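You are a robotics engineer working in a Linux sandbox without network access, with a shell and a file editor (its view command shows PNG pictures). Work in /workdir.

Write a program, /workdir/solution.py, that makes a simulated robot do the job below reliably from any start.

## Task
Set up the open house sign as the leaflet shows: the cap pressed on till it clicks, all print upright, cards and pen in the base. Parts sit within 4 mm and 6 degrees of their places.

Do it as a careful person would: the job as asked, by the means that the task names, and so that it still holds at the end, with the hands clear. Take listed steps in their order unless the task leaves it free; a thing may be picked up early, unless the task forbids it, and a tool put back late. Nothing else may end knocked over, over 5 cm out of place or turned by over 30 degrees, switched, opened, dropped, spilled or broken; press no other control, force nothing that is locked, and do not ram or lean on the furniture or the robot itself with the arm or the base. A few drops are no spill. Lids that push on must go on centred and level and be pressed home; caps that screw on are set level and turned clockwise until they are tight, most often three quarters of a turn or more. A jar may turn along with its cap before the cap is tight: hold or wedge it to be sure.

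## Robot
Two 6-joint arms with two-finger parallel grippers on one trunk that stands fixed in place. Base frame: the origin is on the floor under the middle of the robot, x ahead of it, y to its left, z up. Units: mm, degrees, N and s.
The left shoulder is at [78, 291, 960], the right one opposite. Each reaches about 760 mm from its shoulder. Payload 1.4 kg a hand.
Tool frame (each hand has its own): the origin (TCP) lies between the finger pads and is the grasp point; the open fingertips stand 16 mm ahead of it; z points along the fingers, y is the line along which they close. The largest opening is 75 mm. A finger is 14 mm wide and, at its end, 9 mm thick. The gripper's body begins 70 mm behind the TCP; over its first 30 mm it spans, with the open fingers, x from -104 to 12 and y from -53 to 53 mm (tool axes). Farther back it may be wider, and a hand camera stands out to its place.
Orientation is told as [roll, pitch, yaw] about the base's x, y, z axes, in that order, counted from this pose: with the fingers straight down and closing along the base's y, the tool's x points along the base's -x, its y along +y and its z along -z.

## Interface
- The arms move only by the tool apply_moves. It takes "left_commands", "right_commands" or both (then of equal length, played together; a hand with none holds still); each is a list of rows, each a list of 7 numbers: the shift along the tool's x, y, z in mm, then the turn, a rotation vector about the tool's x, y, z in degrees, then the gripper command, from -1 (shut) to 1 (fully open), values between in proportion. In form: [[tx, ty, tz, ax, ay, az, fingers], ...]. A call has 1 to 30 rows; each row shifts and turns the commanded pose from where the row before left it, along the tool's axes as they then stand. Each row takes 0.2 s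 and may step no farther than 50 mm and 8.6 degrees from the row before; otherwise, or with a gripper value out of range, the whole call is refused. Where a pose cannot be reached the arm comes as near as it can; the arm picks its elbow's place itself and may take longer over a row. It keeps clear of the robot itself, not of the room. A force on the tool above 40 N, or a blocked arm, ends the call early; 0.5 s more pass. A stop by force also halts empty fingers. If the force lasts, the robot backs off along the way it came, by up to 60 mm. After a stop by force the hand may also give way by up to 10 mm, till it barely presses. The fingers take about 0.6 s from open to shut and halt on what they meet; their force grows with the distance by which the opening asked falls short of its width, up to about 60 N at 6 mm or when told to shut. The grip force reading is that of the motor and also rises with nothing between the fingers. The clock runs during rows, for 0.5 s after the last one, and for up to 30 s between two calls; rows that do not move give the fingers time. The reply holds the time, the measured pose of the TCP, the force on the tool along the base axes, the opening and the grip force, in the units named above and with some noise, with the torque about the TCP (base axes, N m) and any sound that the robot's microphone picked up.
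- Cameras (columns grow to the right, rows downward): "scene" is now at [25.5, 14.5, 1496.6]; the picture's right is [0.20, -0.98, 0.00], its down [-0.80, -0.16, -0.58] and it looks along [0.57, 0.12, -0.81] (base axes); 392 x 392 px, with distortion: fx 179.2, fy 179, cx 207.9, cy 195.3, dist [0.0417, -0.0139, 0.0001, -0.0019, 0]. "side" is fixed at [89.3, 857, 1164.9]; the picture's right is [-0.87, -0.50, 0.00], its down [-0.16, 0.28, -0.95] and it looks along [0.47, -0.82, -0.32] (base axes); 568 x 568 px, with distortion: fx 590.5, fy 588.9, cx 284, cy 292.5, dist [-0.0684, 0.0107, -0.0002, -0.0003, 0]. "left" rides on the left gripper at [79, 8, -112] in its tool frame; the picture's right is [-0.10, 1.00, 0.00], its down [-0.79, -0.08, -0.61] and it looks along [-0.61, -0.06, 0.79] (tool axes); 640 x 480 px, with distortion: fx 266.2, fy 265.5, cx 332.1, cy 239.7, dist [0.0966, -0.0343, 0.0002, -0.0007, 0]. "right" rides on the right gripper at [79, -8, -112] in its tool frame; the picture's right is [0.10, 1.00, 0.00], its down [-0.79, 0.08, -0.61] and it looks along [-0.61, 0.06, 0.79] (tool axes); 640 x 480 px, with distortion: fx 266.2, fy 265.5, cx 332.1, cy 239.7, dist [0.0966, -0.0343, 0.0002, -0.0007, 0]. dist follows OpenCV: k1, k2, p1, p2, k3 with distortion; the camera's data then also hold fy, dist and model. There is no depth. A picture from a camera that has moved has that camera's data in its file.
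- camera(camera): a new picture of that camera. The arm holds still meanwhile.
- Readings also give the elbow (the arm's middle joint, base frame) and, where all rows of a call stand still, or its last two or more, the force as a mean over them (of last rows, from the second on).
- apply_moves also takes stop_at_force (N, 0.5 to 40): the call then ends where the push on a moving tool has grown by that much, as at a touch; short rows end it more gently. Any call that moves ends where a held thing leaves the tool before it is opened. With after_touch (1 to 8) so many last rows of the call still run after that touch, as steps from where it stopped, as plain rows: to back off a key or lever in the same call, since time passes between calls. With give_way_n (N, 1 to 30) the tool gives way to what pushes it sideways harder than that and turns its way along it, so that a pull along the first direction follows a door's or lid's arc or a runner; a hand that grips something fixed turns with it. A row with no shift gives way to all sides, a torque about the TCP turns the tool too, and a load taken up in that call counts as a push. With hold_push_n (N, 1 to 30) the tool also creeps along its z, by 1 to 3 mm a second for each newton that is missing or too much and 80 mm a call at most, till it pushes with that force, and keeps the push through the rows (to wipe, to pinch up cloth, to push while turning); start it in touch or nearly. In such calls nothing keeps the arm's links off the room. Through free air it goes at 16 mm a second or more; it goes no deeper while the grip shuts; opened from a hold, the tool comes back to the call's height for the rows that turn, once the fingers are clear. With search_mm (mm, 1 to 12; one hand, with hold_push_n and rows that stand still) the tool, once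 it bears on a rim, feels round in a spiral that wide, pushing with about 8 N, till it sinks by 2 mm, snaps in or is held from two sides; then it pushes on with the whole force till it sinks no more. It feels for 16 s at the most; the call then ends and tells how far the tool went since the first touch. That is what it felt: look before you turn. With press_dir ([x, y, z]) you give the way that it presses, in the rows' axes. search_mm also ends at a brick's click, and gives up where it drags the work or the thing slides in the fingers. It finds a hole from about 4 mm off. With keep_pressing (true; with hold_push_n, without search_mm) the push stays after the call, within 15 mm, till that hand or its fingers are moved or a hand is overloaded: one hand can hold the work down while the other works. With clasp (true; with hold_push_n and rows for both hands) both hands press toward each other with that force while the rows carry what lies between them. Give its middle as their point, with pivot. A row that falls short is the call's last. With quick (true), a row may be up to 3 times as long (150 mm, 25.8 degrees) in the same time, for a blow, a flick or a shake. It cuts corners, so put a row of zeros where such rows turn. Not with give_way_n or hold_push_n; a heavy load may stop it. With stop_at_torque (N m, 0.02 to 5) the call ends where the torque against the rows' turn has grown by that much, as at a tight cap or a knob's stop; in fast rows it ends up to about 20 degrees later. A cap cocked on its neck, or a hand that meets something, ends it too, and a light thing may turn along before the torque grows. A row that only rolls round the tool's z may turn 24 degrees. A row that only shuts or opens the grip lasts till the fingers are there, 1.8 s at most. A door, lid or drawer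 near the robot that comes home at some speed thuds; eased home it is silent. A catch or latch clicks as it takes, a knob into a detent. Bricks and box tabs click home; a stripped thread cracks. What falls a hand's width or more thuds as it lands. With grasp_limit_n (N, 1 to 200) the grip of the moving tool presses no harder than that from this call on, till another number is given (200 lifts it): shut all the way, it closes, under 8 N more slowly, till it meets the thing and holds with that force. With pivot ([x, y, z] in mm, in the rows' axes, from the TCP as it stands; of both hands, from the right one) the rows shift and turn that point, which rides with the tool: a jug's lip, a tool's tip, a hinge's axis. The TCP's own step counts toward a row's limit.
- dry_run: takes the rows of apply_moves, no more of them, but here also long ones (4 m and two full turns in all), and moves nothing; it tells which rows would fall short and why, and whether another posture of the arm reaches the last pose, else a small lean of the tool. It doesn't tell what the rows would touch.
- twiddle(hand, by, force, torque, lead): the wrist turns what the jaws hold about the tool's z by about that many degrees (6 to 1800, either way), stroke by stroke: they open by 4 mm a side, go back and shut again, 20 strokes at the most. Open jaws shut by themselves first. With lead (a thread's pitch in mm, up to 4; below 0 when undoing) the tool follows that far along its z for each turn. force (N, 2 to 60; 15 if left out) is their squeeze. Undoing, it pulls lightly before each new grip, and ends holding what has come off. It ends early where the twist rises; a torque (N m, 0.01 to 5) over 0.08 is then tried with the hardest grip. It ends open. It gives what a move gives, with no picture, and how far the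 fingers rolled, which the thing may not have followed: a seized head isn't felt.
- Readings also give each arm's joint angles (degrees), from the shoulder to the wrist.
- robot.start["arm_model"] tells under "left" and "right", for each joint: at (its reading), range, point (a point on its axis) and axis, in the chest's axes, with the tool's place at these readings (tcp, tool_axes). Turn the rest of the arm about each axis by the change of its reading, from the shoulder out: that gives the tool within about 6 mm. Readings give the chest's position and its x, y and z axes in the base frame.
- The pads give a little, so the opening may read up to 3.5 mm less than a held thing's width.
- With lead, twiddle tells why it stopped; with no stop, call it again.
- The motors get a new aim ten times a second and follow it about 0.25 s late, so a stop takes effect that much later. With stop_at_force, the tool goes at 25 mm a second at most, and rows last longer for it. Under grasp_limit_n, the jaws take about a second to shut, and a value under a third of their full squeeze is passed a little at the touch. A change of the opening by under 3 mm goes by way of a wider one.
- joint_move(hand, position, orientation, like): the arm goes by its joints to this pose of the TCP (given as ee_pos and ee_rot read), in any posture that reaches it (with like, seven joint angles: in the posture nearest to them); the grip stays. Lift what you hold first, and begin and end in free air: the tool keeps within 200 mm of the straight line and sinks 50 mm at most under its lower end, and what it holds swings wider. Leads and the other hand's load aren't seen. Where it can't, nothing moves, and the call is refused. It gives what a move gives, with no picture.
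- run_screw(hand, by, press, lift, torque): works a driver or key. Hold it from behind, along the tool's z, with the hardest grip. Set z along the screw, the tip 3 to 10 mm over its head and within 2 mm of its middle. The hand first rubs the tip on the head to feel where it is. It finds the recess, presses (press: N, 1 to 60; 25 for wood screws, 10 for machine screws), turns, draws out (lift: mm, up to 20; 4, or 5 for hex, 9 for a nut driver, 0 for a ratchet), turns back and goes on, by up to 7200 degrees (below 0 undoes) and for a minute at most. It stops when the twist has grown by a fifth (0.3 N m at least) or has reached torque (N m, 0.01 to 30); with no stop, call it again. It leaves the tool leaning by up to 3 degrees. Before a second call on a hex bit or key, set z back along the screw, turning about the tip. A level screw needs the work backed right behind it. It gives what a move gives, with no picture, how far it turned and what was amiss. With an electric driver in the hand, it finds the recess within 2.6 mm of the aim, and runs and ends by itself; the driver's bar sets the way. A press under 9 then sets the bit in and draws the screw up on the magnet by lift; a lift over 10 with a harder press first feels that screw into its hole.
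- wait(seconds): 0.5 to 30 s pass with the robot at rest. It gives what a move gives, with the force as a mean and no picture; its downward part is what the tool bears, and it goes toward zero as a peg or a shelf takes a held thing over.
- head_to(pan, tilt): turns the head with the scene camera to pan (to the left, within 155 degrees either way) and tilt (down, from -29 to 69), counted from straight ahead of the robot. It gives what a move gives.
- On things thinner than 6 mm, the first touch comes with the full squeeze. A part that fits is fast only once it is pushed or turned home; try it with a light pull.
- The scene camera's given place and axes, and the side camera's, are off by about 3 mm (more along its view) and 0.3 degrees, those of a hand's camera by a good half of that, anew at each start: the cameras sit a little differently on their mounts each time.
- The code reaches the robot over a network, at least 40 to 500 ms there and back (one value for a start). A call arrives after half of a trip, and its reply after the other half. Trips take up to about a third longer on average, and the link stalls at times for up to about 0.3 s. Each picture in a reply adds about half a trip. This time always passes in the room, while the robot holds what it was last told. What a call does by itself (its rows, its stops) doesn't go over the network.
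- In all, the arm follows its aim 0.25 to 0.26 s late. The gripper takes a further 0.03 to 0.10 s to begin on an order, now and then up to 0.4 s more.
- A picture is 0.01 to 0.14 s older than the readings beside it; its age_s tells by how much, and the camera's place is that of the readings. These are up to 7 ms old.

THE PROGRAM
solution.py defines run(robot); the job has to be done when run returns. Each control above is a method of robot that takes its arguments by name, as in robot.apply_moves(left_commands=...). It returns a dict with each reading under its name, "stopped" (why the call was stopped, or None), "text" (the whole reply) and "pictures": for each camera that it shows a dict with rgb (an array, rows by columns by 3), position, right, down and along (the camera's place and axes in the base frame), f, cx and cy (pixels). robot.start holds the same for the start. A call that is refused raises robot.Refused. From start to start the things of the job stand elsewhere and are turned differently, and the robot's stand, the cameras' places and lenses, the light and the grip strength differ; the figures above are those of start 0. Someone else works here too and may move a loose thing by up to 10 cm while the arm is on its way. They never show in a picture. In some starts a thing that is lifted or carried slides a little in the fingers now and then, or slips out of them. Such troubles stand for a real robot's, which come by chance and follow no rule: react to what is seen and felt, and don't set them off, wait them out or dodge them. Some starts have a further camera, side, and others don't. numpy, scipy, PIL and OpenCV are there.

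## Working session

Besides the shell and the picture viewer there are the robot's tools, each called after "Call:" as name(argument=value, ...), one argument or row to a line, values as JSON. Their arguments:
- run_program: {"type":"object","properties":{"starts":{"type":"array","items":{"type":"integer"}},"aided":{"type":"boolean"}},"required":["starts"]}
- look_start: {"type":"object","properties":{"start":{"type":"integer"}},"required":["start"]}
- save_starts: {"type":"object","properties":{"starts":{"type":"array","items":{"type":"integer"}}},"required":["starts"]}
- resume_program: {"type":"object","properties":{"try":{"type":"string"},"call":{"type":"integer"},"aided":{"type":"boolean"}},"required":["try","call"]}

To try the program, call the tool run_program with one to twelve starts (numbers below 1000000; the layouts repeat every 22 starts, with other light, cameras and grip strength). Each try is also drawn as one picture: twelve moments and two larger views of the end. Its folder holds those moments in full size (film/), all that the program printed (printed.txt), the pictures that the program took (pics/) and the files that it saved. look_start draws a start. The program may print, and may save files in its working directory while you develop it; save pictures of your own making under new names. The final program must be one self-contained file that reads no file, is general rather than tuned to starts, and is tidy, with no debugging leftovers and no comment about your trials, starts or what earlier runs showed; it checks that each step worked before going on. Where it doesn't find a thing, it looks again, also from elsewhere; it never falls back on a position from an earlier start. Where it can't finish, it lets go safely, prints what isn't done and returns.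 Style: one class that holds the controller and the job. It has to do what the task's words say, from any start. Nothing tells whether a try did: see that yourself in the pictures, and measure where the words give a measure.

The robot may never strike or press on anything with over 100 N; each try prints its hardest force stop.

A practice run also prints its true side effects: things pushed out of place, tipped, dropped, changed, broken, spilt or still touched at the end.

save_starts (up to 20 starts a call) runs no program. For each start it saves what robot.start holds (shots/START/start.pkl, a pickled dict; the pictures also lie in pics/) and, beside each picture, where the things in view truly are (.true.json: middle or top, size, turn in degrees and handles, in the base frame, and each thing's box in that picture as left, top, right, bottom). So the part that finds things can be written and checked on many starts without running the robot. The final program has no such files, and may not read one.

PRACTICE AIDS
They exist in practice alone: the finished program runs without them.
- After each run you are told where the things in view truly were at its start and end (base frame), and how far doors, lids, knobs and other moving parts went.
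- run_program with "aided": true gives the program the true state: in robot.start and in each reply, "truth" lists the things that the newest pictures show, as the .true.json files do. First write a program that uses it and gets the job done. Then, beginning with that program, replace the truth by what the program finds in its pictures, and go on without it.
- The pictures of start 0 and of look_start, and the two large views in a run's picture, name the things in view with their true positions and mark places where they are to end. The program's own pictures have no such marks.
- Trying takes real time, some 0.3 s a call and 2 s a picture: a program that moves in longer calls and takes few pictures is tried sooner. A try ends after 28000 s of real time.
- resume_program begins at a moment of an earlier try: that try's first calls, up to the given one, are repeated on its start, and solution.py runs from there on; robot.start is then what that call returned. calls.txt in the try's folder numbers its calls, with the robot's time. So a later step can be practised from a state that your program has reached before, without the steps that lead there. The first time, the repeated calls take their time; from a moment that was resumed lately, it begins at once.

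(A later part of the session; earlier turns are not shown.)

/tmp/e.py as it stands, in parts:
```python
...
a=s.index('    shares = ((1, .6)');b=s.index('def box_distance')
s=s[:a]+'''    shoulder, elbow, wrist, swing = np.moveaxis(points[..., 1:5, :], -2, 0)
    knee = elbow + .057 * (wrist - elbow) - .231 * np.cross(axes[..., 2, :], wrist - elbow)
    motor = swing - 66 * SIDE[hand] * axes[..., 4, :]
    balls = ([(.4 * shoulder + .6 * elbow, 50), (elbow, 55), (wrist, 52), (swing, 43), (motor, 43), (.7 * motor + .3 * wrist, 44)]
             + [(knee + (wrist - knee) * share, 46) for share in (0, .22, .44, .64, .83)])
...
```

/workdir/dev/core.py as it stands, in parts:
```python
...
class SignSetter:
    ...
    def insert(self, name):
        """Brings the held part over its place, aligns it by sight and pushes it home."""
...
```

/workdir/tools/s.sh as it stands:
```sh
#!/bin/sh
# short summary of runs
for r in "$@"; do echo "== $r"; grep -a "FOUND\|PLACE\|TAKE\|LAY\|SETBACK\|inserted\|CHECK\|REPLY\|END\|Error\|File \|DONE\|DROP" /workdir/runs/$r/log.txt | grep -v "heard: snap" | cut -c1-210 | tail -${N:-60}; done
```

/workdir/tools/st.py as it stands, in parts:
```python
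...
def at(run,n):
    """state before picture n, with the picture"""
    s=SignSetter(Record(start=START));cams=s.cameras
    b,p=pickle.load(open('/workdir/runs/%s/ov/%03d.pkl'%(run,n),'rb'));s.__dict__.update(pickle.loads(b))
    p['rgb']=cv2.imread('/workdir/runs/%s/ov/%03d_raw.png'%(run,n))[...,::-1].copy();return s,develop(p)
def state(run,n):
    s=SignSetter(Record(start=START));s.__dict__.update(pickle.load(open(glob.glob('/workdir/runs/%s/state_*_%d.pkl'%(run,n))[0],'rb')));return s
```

```bash
cd /workdir; awk '{print $1,$4,$9,$14,$16,$18,$20,$22,$24}' /tmp/mon.txt | awk 'NR%6==0'; grep -a END runs/029_*/log.txt; N=80 sh tools/s.sh 029_start225
```

```text
18:41:53 2846 6.87 501752 491952 489004 467304 460988 443856
18:47:55 3004 4.74 525056 512184 501752 488324 487992 461208
18:53:56 2133 2.68 501756 375328 323696 317124 277460 277124
18:59:56 2206 1.73 502212 376164 374844 323704 297176 277476
19:06:07 2176 3.45 502728 376400 341936 326272 311724 297176
19:12:08 1919 1.78 503272 376448 359120 297180 265956 16456
19:18:09 1456 1.56 503496 376448 361756 16472 16448 16392
19:24:09 1435 1.47 504104 376448 361788 16492 16408 15460
19:30:10 996 1.94 374160 349668 16500 16420 15464 15164
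19:36:10 664 0.62 370052 16512 15164 12056 4824 4200
19:42:11 676 0.55 374364 16520 15164 12056 4824 4200
runs/029_start223/log.txt:[555] END real 2359 cpu 504 sim 1433
runs/029_start225/log.txt:[868] END real 3217 cpu 696 sim 2258
runs/029_start229/log.txt:[480] END real 2200 cpu 454 sim 1458
runs/029_start234/log.txt:[135] END real 3115 cpu 2086 sim 773
runs/029_start237/log.txt:[456] END real 1888 cpu 417 sim 1131
runs/029_start240/log.txt:[941] END real 3875 cpu 1128 sim 2759
== 029_start225
[31] FOUND bas[5. 5. 0.] pos[4. 6. 0.] arm[ 5.  5. -0.] cap[4. 5. 0.] pan[7. 5. 1.] str[5. 5. 0.] car[ 6.  5. -0.] pen[6. 5. 0.] [[[532.0, 604.0, 740.0], [668.0, 684.0, 806.0]], [[532.0, 716.0, 740.0], [612.0, 
[31] PLACE [575.7 187. ] -149 inf -> [574.1 165.4] -116 inf -> [545.9 176.5] -15 54
[31] TAKE base left 8
[40] LAY base [574.1 165.4 740. ] -116
[48] TAKE base left 2
[61] LAY base [545.9 176.5 740. ] -15
[68] REPLY apply_moves None ["left hand out of reach, approached as far as the arm can: row 1 (row 1: the arm can't take that pose from this posture; short by 0.0 mm and 4.0 degrees)"] None
[72] DONE base
[72] TAKE post left 25
[86] TAKE post right 166
[132] inserted post TRUE [ 0.8  1.1 -0.5] yaw -91 tilt 0 [-0.2  0.   0.4  0.2  0.2  0.4]
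[132] DONE post real 818 sim 403
[132] TAKE arm left 10
[187] inserted arm TRUE [ 3.4  0.5 -2. ] yaw 0 tilt 2 [-0.   0.1  0.1  0.4  0.5  0.4]
[187] DONE arm real 1073 sim 559
[187] TAKE cap left 6
[243] inserted cap TRUE [3.7 1.8 0. ] yaw -91 tilt 1 [ 1.7  1.9 -0.5 -0.6 -0.1 -0.5]
[243] DONE cap real 1253 sim 709
[243] TAKE panel right 9
[284] inserted panel TRUE [ 0.7  0.3 -3.8] yaw 0 tilt 2 [ 1.9 -1.9  3.  -2.1 -1.2 -0.7]
[284] DONE panel real 1355 sim 776
[284] TAKE strip left 18
[331] inserted strip TRUE [ 4.4  0.8 -3. ] yaw 0 tilt 2 [ 0.7 -0.1 -0.4 -0.8  0.2  0.5]
[331] DONE strip real 1488 sim 865
[331] TAKE cards left 2
[345] SETBACK cards no way to bring it to its place ['work', 'bring', 'bring', 'first_move']
[355] TAKE cards right 70
[374] TAKE cards left 40
[389] REPLY apply_moves None ["right hand out of reach, approached as far as the arm can: row 1 (row 1: the arm can't take that pose from this posture; short by 0.0 mm and 3.0 degrees)"] None
[452] inserted cards TRUE [-1.6 -1.5  1. ] yaw 0 tilt 7 [ 0.9  1.   0.5  7.6 -0.5  0.1]
[452] DONE cards real 1963 sim 1171
[452] TAKE pen right 5
[506] SETBACK pen the hand does not get there ['work', 'bring', 'bring', 'insert', 'insert', 'settle', 'settle']
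[585] SETBACK pen it does not go in ['work', 'bring', 'bring', 'insert', 'insert']
[597] TAKE pen left 76
[624] SETBACK pen the grip missed ['work', 'bring', 'bring', 'take', 'take']
[625] LAY pen [400.  -15.6 740.9] -28
[647] TAKE pen right 23
[655] SETBACK pen it is not where it was ['work', 'bring', 'bring', 'take', 'take', 'confirm']
[676] TAKE pen left 96
[686] SETBACK pen it is not where it was ['work', 'bring', 'bring', 'take', 'take', 'confirm']
[702] TAKE pen left 94
[707] SETBACK pen it is not where it was ['work', 'bring', 'bring', 'take', 'take', 'confirm']
[728] TAKE pen right 96
[733] SETBACK pen it is not where it was ['work', 'bring', 'bring', 'take', 'take', 'confirm']
[782] TAKE pen left 45
[799] TAKE pen right 60
[843] inserted pen TRUE [-0.8  0.1  0. ] yaw -54 tilt 0 [-0.2 -0.1  0.8  0.4 -0.2 -0. ]
[843] DONE pen real 3130 sim 2163
[845] CHECK post TRUE [1.7 1.3 0.5] yaw -90 tilt 1 [ 0.8 -0.7 -0.9  0.1  1.   0.5]
[847] CHECK arm TRUE [ 3.4  0.5 -2. ] yaw 0 tilt 2 [ 0.4 -0.6  2.3  0.5  1.1 -0.5]
[852] CHECK cap TRUE [3.9 0.9 0. ] yaw -91 tilt 1 [ 0.8 -0.5  2.3 -0.2 -0.5 -0. ]
[855] CHECK panel TRUE [ 0.5  1.3 -3.8] yaw 0 tilt 2 [-0.4 -1.  -0.7 -1.2  0.1  0.6]
[857] CHECK strip TRUE [ 4.6 -0.2 -3. ] yaw 0 tilt 2 [ 1.   0.4 -0.4  0.   0.1  0.2]
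[860] CHECK cards TRUE [-1.1  0.7  0. ] yaw 0 tilt 0 [-0.8  0.5  0.2 -0.1 -0.1  0.2]
[863] CHECK pen TRUE [-0.8  0.1  0. ] yaw -54 tilt 0 [-0.2  0.   0.8  0.2 -0.4 -0. ]
[868] END real 3217 cpu 696 sim 2258
```

```bash
cd /workdir; head -40 runs/029_start234/log.txt | cut -c1-200; ls runs/029_start234/ov | head -30 | tr '\n' ' '; cat tools/mont.py | head -30; cat tools/st.py
```

```text
[6] look left  ~ 
[8] look left  ~ 
[10] look left  ~ 
[12] look left  ~ 
[15] look right  ~ 
[17] look right  ~ 
[19] look right  ~ 
[21] look right  ~ 
[21] find base 0.14(508,182,-22) 0.11(505,180,156) 0.05(521,94,65) 0.04(519,95,-114) 0.04(570,154,-23) 0.03(551,152,-156)
[21] find base 0.11(494,186,-22) 0.07(510,175,155) 0.02(610,148,-172) 0.02(628,127,-22) 0.02(425,141,70) 0.01(433,140,-106)
[21] find base 0.23(511,180,-21) 0.10(419,138,67) 0.09(513,179,159) 0.08(480,114,68) 0.04(488,110,-111) 0.01(442,197,25)
[21] find base 0.30(509,174,158) 0.28(509,174,-20) 0.03(462,243,68) 0.02(474,146,-52) 0.02(479,216,32) 0.02(485,220,-149)
[21] tracked left 0.30 0.23 0.14 0.11
[21] tracked b 0.91 0.53 0.59 0.40
[21] find base 0.14(597,208,-113) 0.10(597,208,66) 0.06(490,141,-27) 0.05(519,155,148) 0.03(629,128,162) 0.02(629,127,-16)
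[21] find base 0.50(517,171,-21) 0.11(511,166,157) 0.07(501,249,-112) 0.03(518,170,-161) 0.02(511,164,16) 0.02(519,162,-55)
[21] find base 0.41(519,171,-21) 0.12(515,165,158) 0.03(596,131,-23) 0.02(599,129,156) 0.02(515,176,114) 0.02(509,169,-67)
[21] find base 0.48(518,171,-22) 0.18(516,169,157) 0.03(478,261,67) 0.02(478,261,-112) 0.02(514,203,24) 0.01(477,180,-153)
[21] tracked right 0.50 0.48 0.41 0.14
[22] REPLY apply_moves None ['right hand out of reach, approached as far as the arm can: row 12 (row 12: joint 4 at its end (1 is at the shoulder); short by 8.0 mm and 4.0 degrees)'] None
[25] look right  ~ bas 0.69
[25] find base 0.13(606,213,-111) 0.07(607,213,68) 0.05(643,133,174) 0.04(643,135,0) 0.03(507,159,-11) 0.02(505,140,166)
[25] find base 0.49(526,171,-21) 0.10(520,166,157) 0.06(598,136,159) 0.05(481,-357,91) 0.04(598,135,-20) 0.02(520,161,16)
[25] find base 0.45(529,176,-21) 0.13(529,176,158) 0.03(442,204,158) 0.02(609,137,154) 0.02(567,189,-64) 0.02(569,183,118)
[25] find base 0.50(528,178,-21) 0.22(528,177,158) 0.03(514,201,6) 0.03(488,268,68) 0.02(469,201,158) 0.02(515,198,-166)
[25] find base 0.49(535,177,-21) 0.21(535,177,158) 0.04(604,150,158) 0.04(612,161,-156) 0.03(675,130,-169) 0.01(605,157,27)
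[25] tracked right 0.50 0.49 0.49 0.45 0.13
[27] REPLY apply_moves None ['right hand out of reach, approached as far as the arm can: row 14 (row 14: joint 6 at its end (1 is at the shoulder); short by 10.0 mm and 5.0 degrees)'] None
[30] look right  ~ bas 0.39
[30] find base 0.04(505,155,-8) 0.04(588,129,174) 0.03(672,124,179) 0.03(674,129,-1) 0.03(588,124,-2) 0.02(508,142,168)
[30] find base 0.38(525,170,-20) 0.10(520,166,157) 0.07(600,137,159) 0.04(522,165,3) 0.04(599,134,-22) 0.03(521,170,-167)
[30] find base 0.44(529,176,-21) 0.14(529,176,158) 0.02(555,197,-70) 0.02(613,217,-113) 0.02(608,138,-24) 0.02(551,195,112)
[30] find base 0.50(528,178,-21) 0.22(528,177,158) 0.03(488,268,68) 0.02(522,181,119) 0.02(523,199,18) 0.02(511,182,-171)
[30] find base 0.49(535,177,-21) 0.21(535,177,158) 0.06(604,149,-21) 0.04(604,150,158) 0.02(585,182,111) 0.01(603,157,14)
[30] find base 0.14(538,180,-21) 0.03(501,770,111) 0.02(528,184,158) 0.01(571,692,178) 0.01(511,117,68) 0.00(545,156,100)
[30] tracked right 0.50 0.49 0.44 0.38 0.14 0.04
[31] REPLY apply_moves None ['right hand out of reach, approached as far as the arm can: row 1 (row 1: joint 6 at its end (1 is at the shoulder); short by 9.0 mm and 4.0 degrees)'] None
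[34] look right  ~ bas 0.51
[34] find base 0.13(514,170,-19) 0.11(515,172,159) 0.06(599,212,-108) 0.05(669,121,-176) 0.04(671,124,0) 0.02(595,211,72)
[34] find base 0.30(522,167,-20) 0.11(519,165,157) 0.06(598,135,-21) 0.04(589,138,158) 0.03(533,170,-53) 0.02(536,167,123)
006.pkl 006_raw.png 008.pkl 008_raw.png 010.pkl 010_raw.png 012.pkl 012_raw.png 015.pkl 015_raw.png 017.pkl 017_raw.png 019.pkl 019_raw.png 021.pkl 021_raw.png 025.pkl 025_raw.png 030.pkl 030_raw.png 034.pkl 034_raw.png 036.pkl 036_raw.png 047.pkl 047_raw.png 052.pkl 052_raw.png 054.pkl 054_raw.png import pickle,sys,cv2,numpy as np
# mont.py run crop(x0,y0,x1,y1) scale cols idx...
run=sys.argv[1]; x0,y0,x1,y1=map(int,sys.argv[2].split(',')); sc=float(sys.argv[3]); cols=int(sys.argv[4]); idx=list(map(int,sys.argv[5:]))
S,sh=pickle.load(open(f'runs/{run}/log.pkl','rb'))[:2]
t=[]
for i in idx:
    im=sh[i]['pic']['rgb']; 
    if im.shape[:2]!=(480,640): im=cv2.resize(im,(640,480))
    im=im[y0:y1,x0:x1][::-1,::-1,::-1]
    im=cv2.resize(im,None,fx=sc,fy=sc,interpolation=cv2.INTER_CUBIC); cv2.putText(im,str(i),(4,18),0,.6,(0,255,255),2); t.append(im)
while len(t)%cols: t.append(t[0]*0)
cv2.imwrite('view/a.png',np.vstack([np.hstack(t[i:i+cols]) for i in range(0,len(t),cols)]))
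import os; os.environ['OMP_NUM_THREADS']='1'
import sys,glob;sys.path.insert(0,'/workdir/dev')
from dbg import *
START=pickle.load(open('/workdir/shots/0/start.pkl','rb'))
def at(run,n):
    """state before picture n, with the picture"""
    s=SignSetter(Record(start=START));cams=s.cameras
    b,p=pickle.load(open('/workdir/runs/%s/ov/%03d.pkl'%(run,n),'rb'));s.__dict__.update(pickle.loads(b))
    p['rgb']=cv2.imread('/workdir/runs/%s/ov/%03d_raw.png'%(run,n))[...,::-1].copy();return s,develop(p)
def state(run,n):
    s=SignSetter(Record(start=START));s.__dict__.update(pickle.load(open(glob.glob('/workdir/runs/%s/state_*_%d.pkl'%(run,n))[0],'rb')));return s
```

```bash
cd /workdir; cat src/c_vision.py
```

```text
# ---------------------------------------------------------------- pictures

GOOD_FIT = .58     # the share of a thing's edges that must show in a picture
CLEAR_FIT = .78    # the share that leaves no room for another pose
GRID = 8.          # mm between the spots of the table that are searched
SPOT_GRID = (85, 170)
SPOTS = np.argwhere(np.ones((*SPOT_GRID, 1))) * GRID + (180, -500, TABLE)
FOUND = .2         # the score, by edges and colours, from which a match counts


def project(picture, lens, points):
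    """Pixels of points for a camera at the pose lens."""
    local = (points - lens[:3, 3]) @ lens[:3, :3]
    depth = np.maximum(local[..., 2], 1)
    x, y = local[..., 0] / depth, local[..., 1] / depth
    k1, k2, p1, p2 = picture['dist'][:4]
    r2 = np.minimum(x * x + y * y, 2.6)
    gain = 1 + r2 * (k1 + k2 * r2)
    return np.stack([picture['f'] * (x * gain + 2 * p1 * x * y + p2 * (r2 + 2 * x * x)) + picture['cx'],
                     picture['fy'] * (y * gain + 2 * p2 * x * y + p1 * (r2 + 2 * y * y)) + picture['cy']], -1)


def sight_lines(picture, lens, pixels):
    matrix = np.array([[picture['f'], 0, picture['cx']], [0, picture['fy'], picture['cy']], [0, 0, 1]])
    flat = cv2.undistortPoints(np.array(pixels, float).reshape(-1, 1, 2), matrix, np.array(picture['dist']))[:, 0]
    return unit(np.c_[flat, np.ones(len(flat))] @ lens[:3, :3].T)


def inside_picture(picture, pixels, border=4):
    rows, columns = picture['rgb'].shape[:2]
    return (pixels > border).all(-1) & (pixels < (columns - 1 - border, rows - 1 - border)).all(-1)


def placed(solids, pose):
    normals = solids[..., :3] @ pose[:3, :3].T
    return np.concatenate([normals, (solids[..., 3] + normals @ pose[:3, 3])[..., None]], -1)


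def hidden(eye, points, solids):
    """Whether one of the convex solids lies between the eye and each point."""
    blocked = np.zeros(len(points), bool)
    for planes in solids:
        slope = planes[:, :3] @ (points - eye).T
        at = (planes[:, 3] - .4 - planes[:, :3] @ eye)[:, None] / np.where(abs(slope) < 1e-9, 1e-9, slope)
        blocked |= np.where(slope < 0, at, 0).max(0).clip(0) < np.where(slope < 0, 1, at).min(0).clip(max=1)
    return blocked


def develop(picture):
    """Adds the burnt-out pixels, linear light, log colours and, for eight directions, the distance to the nearest edge."""
    rgb = picture['rgb'].astype(np.float32)
    picture['burnt'] = np.float32(rgb.min(2) > 248)
    picture['light'] = cv2.GaussianBlur((rgb / 255) ** 2.2, (0, 0), .6)
    soft = cv2.GaussianBlur(rgb, (0, 0), .7)
    red, green, blue = cv2.split(np.log(soft + 8))
    picture['colour'] = np.dstack([(red + green + blue) / 3, red - blue, red - 1.5 * green + .5 * blue])
    red, green, blue = cv2.split(np.log(soft + 25))
    tones = np.dstack([(red + green + blue) / 3, red - blue, (red + blue) / 2 - green])
    gx, gy = cv2.Sobel(tones, -1, 1, 0) / 8, cv2.Sobel(tones, -1, 0, 1) / 8
    xx, yy, xy = (gx * gx).sum(2), (gy * gy).sum(2), (gx * gy).sum(2)
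    angle = np.arctan2(2 * xy, xx - yy) / 2
    size = 1000 * np.sqrt((xx + yy + np.hypot(xx - yy, 2 * xy)) / 2)
    edges = cv2.Canny((size * np.cos(angle)).astype(np.int16), (size * np.sin(angle)).astype(np.int16),
                      22, 40, L2gradient=True) > 0
    picture['distance'] = np.stack([
        cv2.distanceTransform(np.uint8(~(edges & (abs(np.sin(angle - k * np.pi / 8)) < .36))), cv2.DIST_L2, 3)
        for k in range(8)])
    return picture


def edge_samples(picture, lens, model, pose, solids):
    """Points on the model's visible edges: pixel, normal, edge number and pixels per twist of the pose."""
    eye = carry(inverse(pose), lens[:3, 3])
    a, b, radii = model.edges[:, :3], model.edges[:, 3:6], model.edges[:, 12:14]
    side = unit(np.cross(b - a, a - eye))
    a, b = a + side * radii[:, :1], b + side * radii[:, 1:]
    counts = np.linalg.norm(np.cross(b - a, unit(a + b - 2 * eye)), axis=1) / np.linalg.norm((a + b) / 2 - eye, axis=1)
    counts = np.clip(np.round(counts * picture['f'] / 4.5), 0, 24).astype(int)
    which = np.repeat(np.arange(len(a)), counts)
    share = (np.arange(len(which)) - (counts.cumsum() - counts)[which] + .7) / (counts[which] + .4)
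    local, along = a[which] + (b - a)[which] * share[:, None], unit(b - a)[which]
    rows, view = model.edges[which], unit(eye - local)
    one, two = (rows[:, 6:9] * view).sum(1), (rows[:, 9:12] * view).sum(1)
    shown = np.where(rows[:, 14] > 0, one * two < 0, (np.maximum(one, two) > .08) | (rows[:, 12] != 0))
    seen_from = inverse(pose) @ lens
    pixels = project(picture, seen_from, local)
    shown &= inside_picture(picture, pixels) & ((local - eye) @ seen_from[:3, 2] > 30)
    shown[shown] = ~hidden(lens[:3, 3], carry(pose, local[shown]), np.vstack([solids, placed(model.solids, pose)]))
    local, along, pixels = local[shown], along[shown], pixels[shown]
    slope = np.stack([(project(picture, seen_from, local + .1 * axis) - pixels) / .1 for axis in (X, Y, Z)], -1)
    tangent = unit(np.einsum('nik,nk->ni', slope, along))
    return Record(pixels=pixels, normal=np.c_[-tangent[:, 1], tangent[:, 0]], which=which[shown],
                  slope=np.concatenate([slope, np.cross(local[:, None], slope)], -1))


def trust(samples):
    """The weight of each sample's offset; the errors along one edge are partly the same."""
    return 1 / (.3 ** 2 + .17 ** 2 * np.bincount(samples.which, minlength=1)[samples.which])


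def swarm(picture, samples, root, rng):
    """The twist, within the prior whose covariance is root root', that lays the samples on edges."""
    rows, columns = picture['rgb'].shape[:2]
    some = rng.permutation(len(samples.pixels))[:200]
    kind = np.round(np.arctan2(*samples.normal[some].T[::-1]) / (np.pi / 8)).astype(int) % 8
    weight = np.bincount(samples.which)[samples.which[some]] ** -.5
    slope = (samples.slope[some] @ root).reshape(-1, 6)
    stiffness = slope.T @ slope / len(slope)
    width = np.sqrt(np.trace(stiffness))
    tries = np.vstack([np.zeros(6), rng.normal(size=(3000 if width > 4 else 600, 6))])
    for blur in np.geomspace(max(width / 3, 1.8), 1.3, 6 if width > 4 else 3):
        at = np.rint(samples.pixels[some] + (tries @ slope.T).reshape(len(tries), -1, 2)).astype(int)
        gap = picture['distance'][kind, at[..., 1].clip(0, rows - 1), at[..., 0].clip(0, columns - 1)]
        score = 1 / (1 + (gap / blur) ** 2) @ weight / weight.sum() - .005 * (tries ** 2).sum(1)
        best = tries[np.argsort(-score)[:25]]
        scatter = np.linalg.cholesky(np.linalg.inv(stiffness * (2 / blur) ** 2 + 4 * np.eye(6)))
        tries = np.vstack([best, best[rng.integers(0, 25, 800)] + rng.normal(size=(800, 6)) @ scatter.T])
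    return root @ best[0]


def edge_offsets(picture, samples, reach):
    """For each sample, how far along its normal the picture has an edge, and how clear that is."""
    steps = np.arange(-reach - 1, reach + 1.01, .5)
    across = samples.pixels[:, None] + samples.normal[:, None] * steps[:, None]
    tangent = samples.normal[:, None, ::-1] * (1, -1)
    profile = np.mean([cv2.remap(picture['light'], np.float32(across + tangent * s), None, cv2.INTER_CUBIC,
                                 borderMode=cv2.BORDER_REPLICATE) for s in (-1.4, 0, 1.4)], 0)
    change = profile[:, 2:] - profile[:, :-2]
    change = np.linalg.norm(change - .4 * change.mean(2, keepdims=True), axis=2)
    change /= 2.2 * (profile.mean((1, 2))[:, None] + .006)
    before, here, after, steps = change[:, :-2], change[:, 1:-1], change[:, 2:], steps[2:-2]
    merit = ((here >= before) & (here > after) & (here > .015)) * here / (here + .05) * np.exp(-1.2 * (steps / reach) ** 2)
    best = np.arange(len(merit)), merit.argmax(1)
    before, here, after = before[best], here[best], after[best]
    return (steps[best[1]] + .25 * (before - after) / np.minimum(before - 2 * here + after, -1e-9),
            (merit[best] > 0) * here / (here + .03))


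def align(picture, lens, model, start, prior, solids, rng):
    """Fits the model's edges near the pose start; None if too little of it is in view."""
    pose, root, firmness = start, np.linalg.cholesky(prior), block_diag(np.linalg.inv(prior), .4 ** -2)
    for share in (1, .3):
        samples = edge_samples(picture, lens, model, pose, solids)
        if len(samples.pixels) < 14:
            return None
        if share * np.sqrt(((samples.slope @ root) ** 2).sum(2).mean()) > 1:
            pose = pose @ motion(swarm(picture, samples, root * share, rng))
    glare = 0.     # how far burnt-out white spreads, beyond the usual half pixel, is fitted with the pose
    for reach in (3, 2, 1.5, 1.5):
        samples = edge_samples(picture, lens, model, pose, solids)
        behind, ahead = [picture['burnt'][tuple(np.rint(samples.pixels + side * samples.normal).astype(int).T[::-1])]
                         for side in (-2.2, 2.2)]
        telling = behind * ahead == 0
        if telling.sum() < 14:
            return None
        samples.pixels += samples.normal * (behind - ahead)[:, None] * (.5 + glare)
        offsets, clarity = edge_offsets(picture, samples, reach)
        slope = np.c_[np.einsum('ni,nik->nk', samples.normal, samples.slope), behind - ahead]
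        so_far, step = np.r_[twist_of(inverse(start) @ pose), glare], np.zeros(7)
        for scale in (reach / 2, reach / 3, reach / 3):
            weight = telling * clarity * trust(samples) / (1 + ((offsets - slope @ step) / scale) ** 2) ** 2
            total = slope.T * weight @ slope + firmness
            step = np.linalg.solve(total, slope.T @ (weight * offsets) - firmness @ so_far)
        pose, glare = pose @ motion(step[:6]), glare + step[6]
    total = total[:6, :6] - np.outer(total[6, :6], total[6, :6]) / total[6, 6]
    matched = (clarity > 0) & (abs(offsets - slope @ step) < .7)
    return Record(pose=pose, information=total - firmness[:6, :6], evidence=total @ (so_far + step)[:6], count=telling.sum(),
                  quality=np.average(matched, weights=telling * np.bincount(samples.which)[samples.which] ** -.5))


def colour_maps(picture, table_colour):
    """For each colour, how sure it is that a pixel has it rather than the table's or some other, from 0 to 1.

    The white parts are told by being cooler than what is around them, for the table's sheen is white too.
    """
    relative = picture['colour'] - np.float32(table_colour)
    density = np.stack([(1 + (((relative - np.float32(mean)) / np.float32(width)) ** 2).sum(2) / 4) ** -3.5
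                        / np.float32(np.prod(width)) for mean, width in COLOURS.values()])
    rivals = 5 + density[0] * np.float32(np.arange(len(density)) > 0)[:, None, None]
    warmth = relative[..., 1].clip(max=0)
    size = int(75 * picture['f'] / max(picture['lens'][2, 3] - TABLE, 200)) | 1
    cooler = cv2.morphologyEx(warmth, cv2.MORPH_CLOSE, np.ones((size, size), np.uint8)) - warmth
    white = (cooler / .2 - .3).clip(0, 1) * (3 + 2.5 * relative[..., 0]).clip(0, 1) * (2 - 14 * relative[..., 2]).clip(0, 1)
    return np.vstack([density / (density + rivals), white[None]])


def pixels_of(picture, points):
    """Rows and columns of points in a prepared picture, and whether they lie in it."""
    pixels = np.rint(project(picture, picture['lens'], points)).astype(int)
    inside = inside_picture(picture, pixels, 0)
    return (pixels[..., 1] * inside, pixels[..., 0] * inside), inside


def colour_at(picture, points, hues):
    """The colour maps' values where the points show, and whether they show apart from all that is known."""
    at, inside = pixels_of(picture, points)
    return picture['maps'][(hues, *at)], inside & ~picture['known'][at]


def colour_score(pictures, model, poses):
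    """Up to 1 for poses whose dots have their colours in the pictures and whose surroundings do not."""
    marks = model.dots
    kinds, points, back = np.c_[marks[:, 10], 1 - marks[:, 10]], carry(poses, marks[:, :3]), inverse(poses)
    count = .08 * kinds.sum(0)
    total = count * (0, .5)
    for picture in pictures:
        view = unit(carry(back, picture['lens'][:3, 3]) - model.centre)
        one, two = view @ marks[:, 3:6].T, view @ marks[:, 6:9].T
        value, shown = colour_at(picture, points, marks[:, 9].astype(int))
        shown &= np.where(marks[:, 10] > 0, one > .15, one * two < 0)
        count, total = count + shown @ kinds, total + value * shown @ kinds
    return total / count @ (1, -1)


def likely_poses(pictures, model, rest, scope, rng):
    """The best few places, by colour, for a model that lies in the pose rest, turned by up to scope from the robot."""
    hue = np.bincount(model.dots[:, 9].astype(int)).argmax()
    centre = carry(rest, np.median(model.dots[(model.dots[:, 9] == hue) & (model.dots[:, 10] > 0), :3], 0))
    value, shown = np.array([colour_at(picture, SPOTS + centre * Z, hue) for picture in pictures]).swapaxes(0, 1)
    chance = ((value * shown).sum(0) / (shown.sum(0) + 1)) ** 3 + 1e-9
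    extent = np.ptp(carry(rest, model.corners), axis=0)[:2]
    size = np.hypot(*extent)
    tries = rng.choice(SPOTS, 3000, p=chance / chance.sum()) + rng.uniform(-1, 1, (3000, 3)) * (5, 5, scope) - (0, 0, TABLE + 90)
    for step in (14, 10, 7, 4, 2.5, 1.5, 0):
        poses = shift(np.c_[tries[:, :2], np.full(len(tries), TABLE)]) @ turn(Z, tries[:, 2]) @ shift(-centre * (1, 1, 0)) @ rest
        scores = colour_score(pictures, model, poses) - (abs((tries[:, 2] + 270) % 360 - 180) > scope)
        best, free = [], np.ones(len(tries), bool)
        while free.any() and len(best) < (14 if step > 5 else 7):
            best.append(np.flatnonzero(free)[scores[free].argmax()])
            gap = tries - tries[best[-1]]
            free &= (np.hypot(gap[:, 0], gap[:, 1]) > size / 4) | (np.cos(np.radians(gap[:, 2])) < .85)
        seeds = np.vstack([tries[best], tries[best[:3]] + (0, 0, 180)])
        noise = rng.normal(size=(len(seeds), 40, 3)) * rng.uniform(size=(len(seeds), 40, 3)) * step
        noise = carry(turn(Z, seeds[:, 2]), noise * np.r_[.6 + extent / 60, 150 / size])
        tries = np.vstack([seeds, *(seeds[:, None] + noise)])
    return [Record(score=scores[i], pose=poses[i], rest=rest) for i in best]


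def print_upright(pictures, model, pose, marks):
    """Whether both faces, in this pose, are darker at the marks (from the face's middle) than opposite to them."""
    darker, marks = 0, np.array(marks)
    for picture, side in itertools.product(pictures, (-1, 1)):
        face = np.c_[-side * marks[:, 0], np.zeros(len(marks)), marks[:, 1]]
        spots = carry(pose, model.centre + side * model.boxes[0, 1, 1] * Y + np.vstack([face, -face]))
        at, inside = pixels_of(picture, spots)
        sight = picture['lens'][:3, 3] - spots[0]
        if inside.all() and not picture['known'][at].any() and unit(sight) @ pose[:3, 1] * side > .2:
            darker += picture['colour'][at][:, 0] @ np.repeat((-1, 1), len(marks)) / (sight @ sight)
    return darker > 0


def clutter_boxes(pictures):
    """Boxes round the low things on the table that are not the job's: no picture shows the table through them."""
    cells = SPOTS + np.arange(1, 20)[:, None, None] * GRID * Z
    filled = np.ones(cells.shape[:2], bool)
    for picture in pictures:
        known = cv2.dilate(np.uint8(picture['known'] & ~picture['hands']), np.ones((13, 13))) > 0
        at, inside = pixels_of(picture, cells)
        filled &= ~(inside & ((known | (cv2.blur(picture['maps'][0], (3, 3)) > .4)) & ~picture['hands'])[at])
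    height = np.logical_and.accumulate(filled).sum(0)
    labels, count = ndimage.label(ndimage.binary_opening(((height > 0) & (height < len(cells))).reshape(SPOT_GRID)))
    heaps = [labels.ravel() == label + 1 for label in range(count)]
    return [(SPOTS[heap].min(0), SPOTS[heap].max(0) + np.percentile(height[heap], 90) * GRID * Z)
            for heap in heaps if heap.sum() > 20]
```

```bash
cd /workdir; python3 -c "
import cv2,numpy as np
t=[cv2.imread('runs/029_start234/ov/%03d_raw.png'%n)[::-1,::-1] for n in (6,8,10,12,17,19)]
cv2.imwrite('view/a.png',np.vstack([np.hstack(t[:3]),np.hstack(t[3:])]))"; grep -a "SETBACK" -B6 runs/029_start234/log.txt | grep -av "find base" | cut -c1-200 | head -40; grep -n "'base'" -A14 src/b_shapes.py | head -60
```

```text
[34] tracked right 0.50 0.49 0.45 0.30 0.16 0.14 0.13
[36] look right  ~ bas 0.58
[36] SETBACK None the base is not to be found ['work', 'find_everything', 'find_everything']
[36] SAVED setback
[38] SETBACK None row 1 steps farther than a row can; nothing moved ['work', 'find_everything', 'find_everything', 'survey', 'park', 'glide', 'drive', 'send', 'g', 'call', '_answer']
[38] SAVED setback
[40] REPLY apply_moves None ["right hand out of reach, approached as far as the arm can: row 5 (row 5: the arm would meet the robot's body; short by 22.0 mm and 4.0 degrees)"] None
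[42] SETBACK None the arm fell short ['work', 'find_everything', 'find_everything', 'survey', 'park', 'glide', 'drive', 'send']
--
[43] route right False None 13.1s
[43] tracked left 
[43] route right False None 13.0s
[43] tracked left 
[43] route right False None 10.4s
[43] route left False None 9.6s
[43] SETBACK None the base is not to be found ['work', 'find_everything', 'find_everything']
--
[47] tracked left 0.04
[47] route right False None 6.8s
[47] tracked left 0.05
[47] route right False None 6.6s
[47] route left False None 17.5s
[47] SETBACK None the base is not to be found ['work', 'find_everything', 'find_everything']
--
[54] route right False None 3.8s
[54] tracked right 
[54] route right False None 4.9s
[54] route right False None 3.7s
[54] route right False None 3.9s
[54] route right False None 4.4s
[54] SETBACK None the base is not to be found ['work', 'find_everything', 'find_everything']
--
[61] tracked left 0.02 0.01
[61] route right False None 3.9s
[61] tracked left 0.03 0.02
[61] route right False None 4.1s
[61] SETBACK None the base is not to be found ['work', 'find_everything', 'find_everything']
--
[68] tracked left 0.04 0.01
[68] route right False None 7.1s
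109:    'base': shape(block(-125, 125, -55, 55, 0, 38, 'brown'), rim(square(26.8, 38, *SOCKET[:2])),
110-                  rim(quad(-50.75, 40.75, -38.8, -21.2, 38)), rim(circle(PEN_HOLE, 6.9, X, Y)),
111-                  paint('hole', Z, *square(10, 38, *SOCKET[:2]), PEN_HOLE, *(SLOT + np.outer(range(-36, 37, 12), X))),
112-                  boxes=[[(-125, -21, 0), (125, 55, 38)], [(-125, -55, 0), (125, -39, 38)],
113-                         [(-125, -55, 0), (-51, 55, 38)], [(41, -55, 0), (125, 55, 38)]]),
114-    'leaflet': shape(block(-210, 210, 0, 3, 0, 304, None, outline=True),
115-                     paint('paper', -Y, *[(x, 0, z) for x in (-200, -150, -60, -20) for z in range(15, 100, 20)],
116-                           *[(x, 0, z) for x in (-203, 203) for z in range(20, 300, 30)]),
117-                     paint('brown', -Y, *[(x, 0, z) for x in (45, 70, 150, 175) for z in (22, 34, 72)]),
118-                     piece(marks=dots([(x, 0, -14) for x in range(-200, 201, 25)]
119-                                      + [(x, 0, z) for x in (-220, 220) for z in range(20, 300, 30)], 'paper', -Y, Y))),
120-    'panel': shape(block(-80, 80, -1.5, 1.5, 0, 104.5, 'navy', outline=True),
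121-                   *[rod(circle(ring, 8.3, X, Z)[np.arange(-2, 9)], 2.5) for ring in RINGS],
122-                   *[rod([ring - 21 * Z, ring - 12 * Z], 4) for ring in RINGS],
123-                   paint('gold', -Y, *[ring + offset for ring in RINGS for offset in (8.4 * X, -8.4 * X, -14 * Z)]),
```

View /workdir/view/a.png

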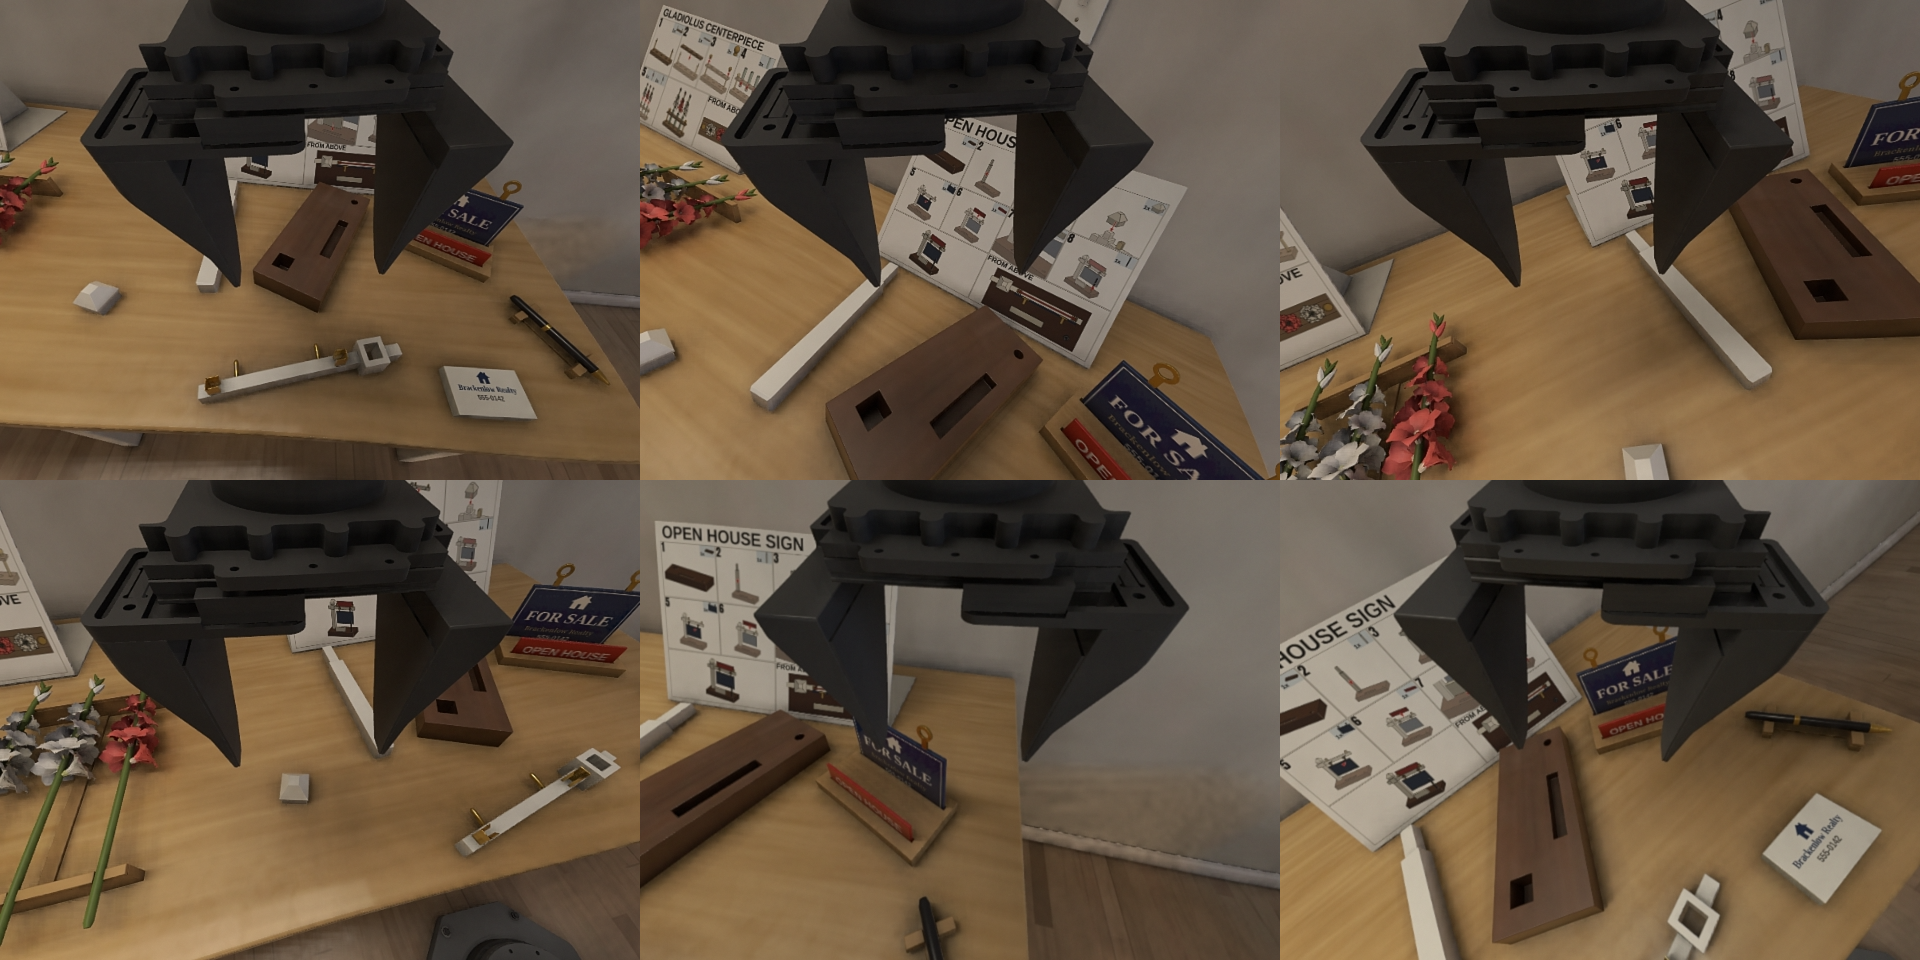

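```bash
cd /workdir; sed -n 60,163p src/a_geom.py; cat > /tmp/a.py <<'E'
import sys;sys.path.insert(0,'/workdir/tools')
from st import *
for n in (19,21,25,30,34,36,47):
    s,p=at('029_start234',n);print(n,'R',s.q['right'],s.aim['right'],'L',s.q['left'])
for n in (38,42,43):
    s=state('029_start234',n);print(n,'R',s.q['right'],s.aim['right'],'L',s.q['left'])
E
python3 /tmp/a.py; sed -n 20,45p runs/029_start234/calls.txt | cut -c1-150
```

```text
    back = shift(-np.einsum('...ji,...j->...i', pose[..., :3, :3], pose[..., :3, 3]))
    back[..., :3, :3] = np.swapaxes(pose[..., :3, :3], -1, -2)
    return back


def carry(pose, points):
    """Points of the pose's frame in the outer frame; many poses give many sets of points."""
    moved = np.asarray(points, float) @ np.swapaxes(pose[..., :3, :3], -1, -2)
    return moved + (pose[..., None, :3, 3] if np.ndim(points) > 1 else pose[..., :3, 3])


def motion(twist):
    pose = shift(twist[:3])
    pose[:3, :3] = Rotation.from_rotvec(np.array(twist[3:])).as_matrix()
    return pose


def twist_of(pose):
    return np.r_[pose[:3, 3], Rotation.from_matrix(pose[:3, :3]).as_rotvec()]


def adjoint(pose):
    r = pose[:3, :3]
    return np.block([[r, skew(pose[:3, 3]) @ r], [0 * r, r]])


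def spread(mm, degrees):
    """Standard deviations of a twist."""
    return np.r_[np.broadcast_to(mm, 3), np.radians(np.broadcast_to(degrees, 3))]


def apart(a, b, point=(0, 0, 0)):
    """How far two poses differ: in mm at the point, and in degrees."""
    cosine = (np.einsum('...ij,...ij->...', a[..., :3, :3], b[..., :3, :3]) - 1) / 2
    return (np.linalg.norm(carry(a, point) - carry(b, point), axis=-1),
            np.degrees(np.arccos(np.clip(cosine, -1, 1))))


# ---------------------------------------------------------------- the arms

SIDE = {'left': -1, 'right': 1}
SHOULDER = {hand: np.array([60., -300. * side, 960.]) for hand, side in SIDE.items()}
LINKS = np.array([[0, 0, 0], [20, 0, 0], [0, 0, 264], [-60, 0, 245], [0, 0, 74], [0, 0, 0.]])
TCP = np.array([44, 0, 166.3])
LIMITS = np.array([[-148, 173], [-88, 118], [2, 175], [-88, 88], [2, 178], [-118, 118.]])
STIFFNESS = np.array([80, 80, 80, 10, 10, 10.])           # N m per radian
FRICTION = np.array([[.4, .33, .3, 1.1, .97, .85], [0, .135, .14, .2, 0, 0]])   # degrees of lag: plain, per N m
JERK = np.array([.12, .27, .35, .28, .15, .17])           # degrees by which a sticking joint misses its aim
SWEEP = np.array([1, 1, .7, .4, .4, .2])                  # how much a degree of each joint moves the arm
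FINGERS_DOWN = np.diag([-1., 1., -1.])
FINGERTIP = 16.
OPEN = 75.


def chain(hand, q):
    """The tool's pose, and a point and the axis of each joint, for joint angles q."""
    side = SIDE[hand]
    pose = shift(SHOULDER[hand])
    points, axes = [], []
    for j, axis in enumerate((Z * side, Y, Y, Y, X * side, Z * side)):
        pose = pose @ shift(LINKS[j]) @ turn(axis, q[..., j] - (90 if j == 4 else 0))
        points.append(pose[..., :3, 3])
        axes.append(pose[..., :3, :3] @ axis)
    return pose @ shift(TCP), np.stack(points, -2), np.stack(axes, -2)


def jacobian(hand, q, point):
    """Speed of a point that rides with the tool, and the tool's spin, per radian of each joint."""
    _, points, axes = chain(hand, q)
    return np.vstack([np.cross(axes, point - points).T, axes.T])


def solve_joints(hand, pose):
    """Joint angles for poses of the tool, and the mm that the elbow could still stretch."""
    mirror = np.array([1, SIDE[hand], 1])
    x, z = pose[..., :3, 0] * mirror, pose[..., :3, 2] * mirror
    wrist = (pose[..., :3, 3] - SHOULDER[hand]) * mirror - TCP[2] * z - TCP[0] * x
    pan = np.arctan2(wrist[..., 1], wrist[..., 0])
    c, s = np.cos(pan), np.sin(pan)
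    (z_out, z_side), (x_out, x_side) = [(v[..., 0] * c + v[..., 1] * s, v[..., 1] * c - v[..., 0] * s)
                                        for v in (z, x)]
    pitch = np.arctan2(-z[..., 2], z_out)
    swing = -np.arcsin(np.clip(z_side, -1, 1))
    c, s = np.cos(pitch), np.sin(pitch)
    roll = np.arctan2((x_out * c - x[..., 2] * s) * np.sin(swing) + x_side * np.cos(swing),
                      -x_out * s - x[..., 2] * c)
    out = np.hypot(wrist[..., 0], wrist[..., 1]) - LINKS[1, 0] - LINKS[4, 2] * c
    up = wrist[..., 2] + LINKS[4, 2] * s
    upper, fore, span = LINKS[2, 2], np.linalg.norm(LINKS[3]), np.hypot(out, up)
    bend = np.arccos(np.clip((span ** 2 - upper ** 2 - fore ** 2) / (2 * upper * fore), -1, 1))
    lift = np.arctan2(out, up) - np.arctan2(fore * np.sin(bend), upper + fore * np.cos(bend))
    elbow = bend + np.arctan2(-LINKS[3, 0], LINKS[3, 2])
    q = np.stack([pan, lift, elbow, pitch + np.pi / 2 - lift - elbow, swing + np.pi / 2, roll], -1)
    return np.degrees(q), upper + fore - span


def gravity_torque(points, axes, tool):
    """The arm's own weight about each joint, N m."""
    masses = ((1, 1.2, points[..., 1:3, :].mean(-2)), (2, 1., points[..., 2:4, :].mean(-2)),
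              (4, .5, points[..., 4, :]), (5, .9, carry(tool, (-44, 0, -100))))
    return sum((np.arange(6) <= last) * (np.cross(centre[..., None, :] - points, -Z) * axes).sum(-1) * kg * 9.81e-3
               for last, kg, centre in masses)


19 R [44.3 44.1 44.3 74.  88.3 85.3] [44.7 45.9 42.6 72.8 87.4 86.2] L [-45.1   0.1  90.4  70.2  89.9   0. ]
21 R [48.5 31.3 65.7 72.8 85.5 88.9] [48.8 29.5 66.6 71.4 84.4 89.7] L [-45.1   0.1  90.4  70.1  89.9  -0. ]
25 R [48.6 55.  16.5 84.4 89.8 43.2] [48.7 54.5 19.1 83.7 90.  43.1] L [-45.1   0.   90.4  70.2  89.9  -0. ]
30 R [  55.7   38.6   57.3   39.4   80.2 -116.7] [  55.6   38.7   57.3   39.4   80.3 -116.8] L [-45.1   0.   90.4  70.2  89.9  -0. ]
34 R [  55.8   38.6   57.7   39.1   80.1 -116.8] [  55.9   38.6   57.7   39.    80.1 -116.9] L [-45.2  -0.   90.5  70.1  89.9   0. ]
36 R [ 64.   42.5  65.1  41.5  94.1 -87.1] [ 39.5  37.   72.9  39.3  77.6 108.4] L [-45.2  -0.   90.5  70.1  89.9   0. ]
47 R [ 79.5  41.9  77.9  33.1  95.6 -99.5] [ 79.5  41.9  77.9  33.   95.6 -99.6] L [-78.1  14.1  97.   79.1  55.9  28.8]
38 R [ 64.   42.5  65.1  41.5  94.1 -87. ] [ 39.7  31.3  71.6  48.9  92.2 -67. ] L [-45.2  -0.   90.5  70.1  89.9   0. ]
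42 R [ 79.5  41.9  77.9  33.1  95.6 -99.5] [ 79.5  41.9  77.9  33.   95.6 -99.6] L [-45.2  -0.   90.5  70.1  89.9   0. ]
43 R [ 79.5  41.9  77.9  33.1  95.6 -99.5] [ 79.5  41.9  77.9  33.   95.6 -99.6] L [-45.2  -0.   90.5  70.1  89.9   0. ]
20 39.7 s apply_moves
21 39.8 s camera
22 55.0 s apply_moves
23 55.8 s joint_move
24 56.6 s joint_move
25 56.7 s camera
26 69.2 s apply_moves
27 72.7 s apply_moves
28 73.5 s joint_move
29 74.3 s joint_move
30 74.4 s camera
31 84.5 s apply_moves
32 85.3 s joint_move
33 86.1 s joint_move
34 86.2 s camera
35 98.4 s apply_moves
36 98.6 s camera
37 100.2 s head_to
38 101.7 s head_to
39 103.5 s apply_moves
40 104.2 s joint_move
41 105.0 s joint_move
42 106.2 s head_to
43 137.3 s head_to
44 171.4 s apply_moves
45 175.1 s apply_moves
```

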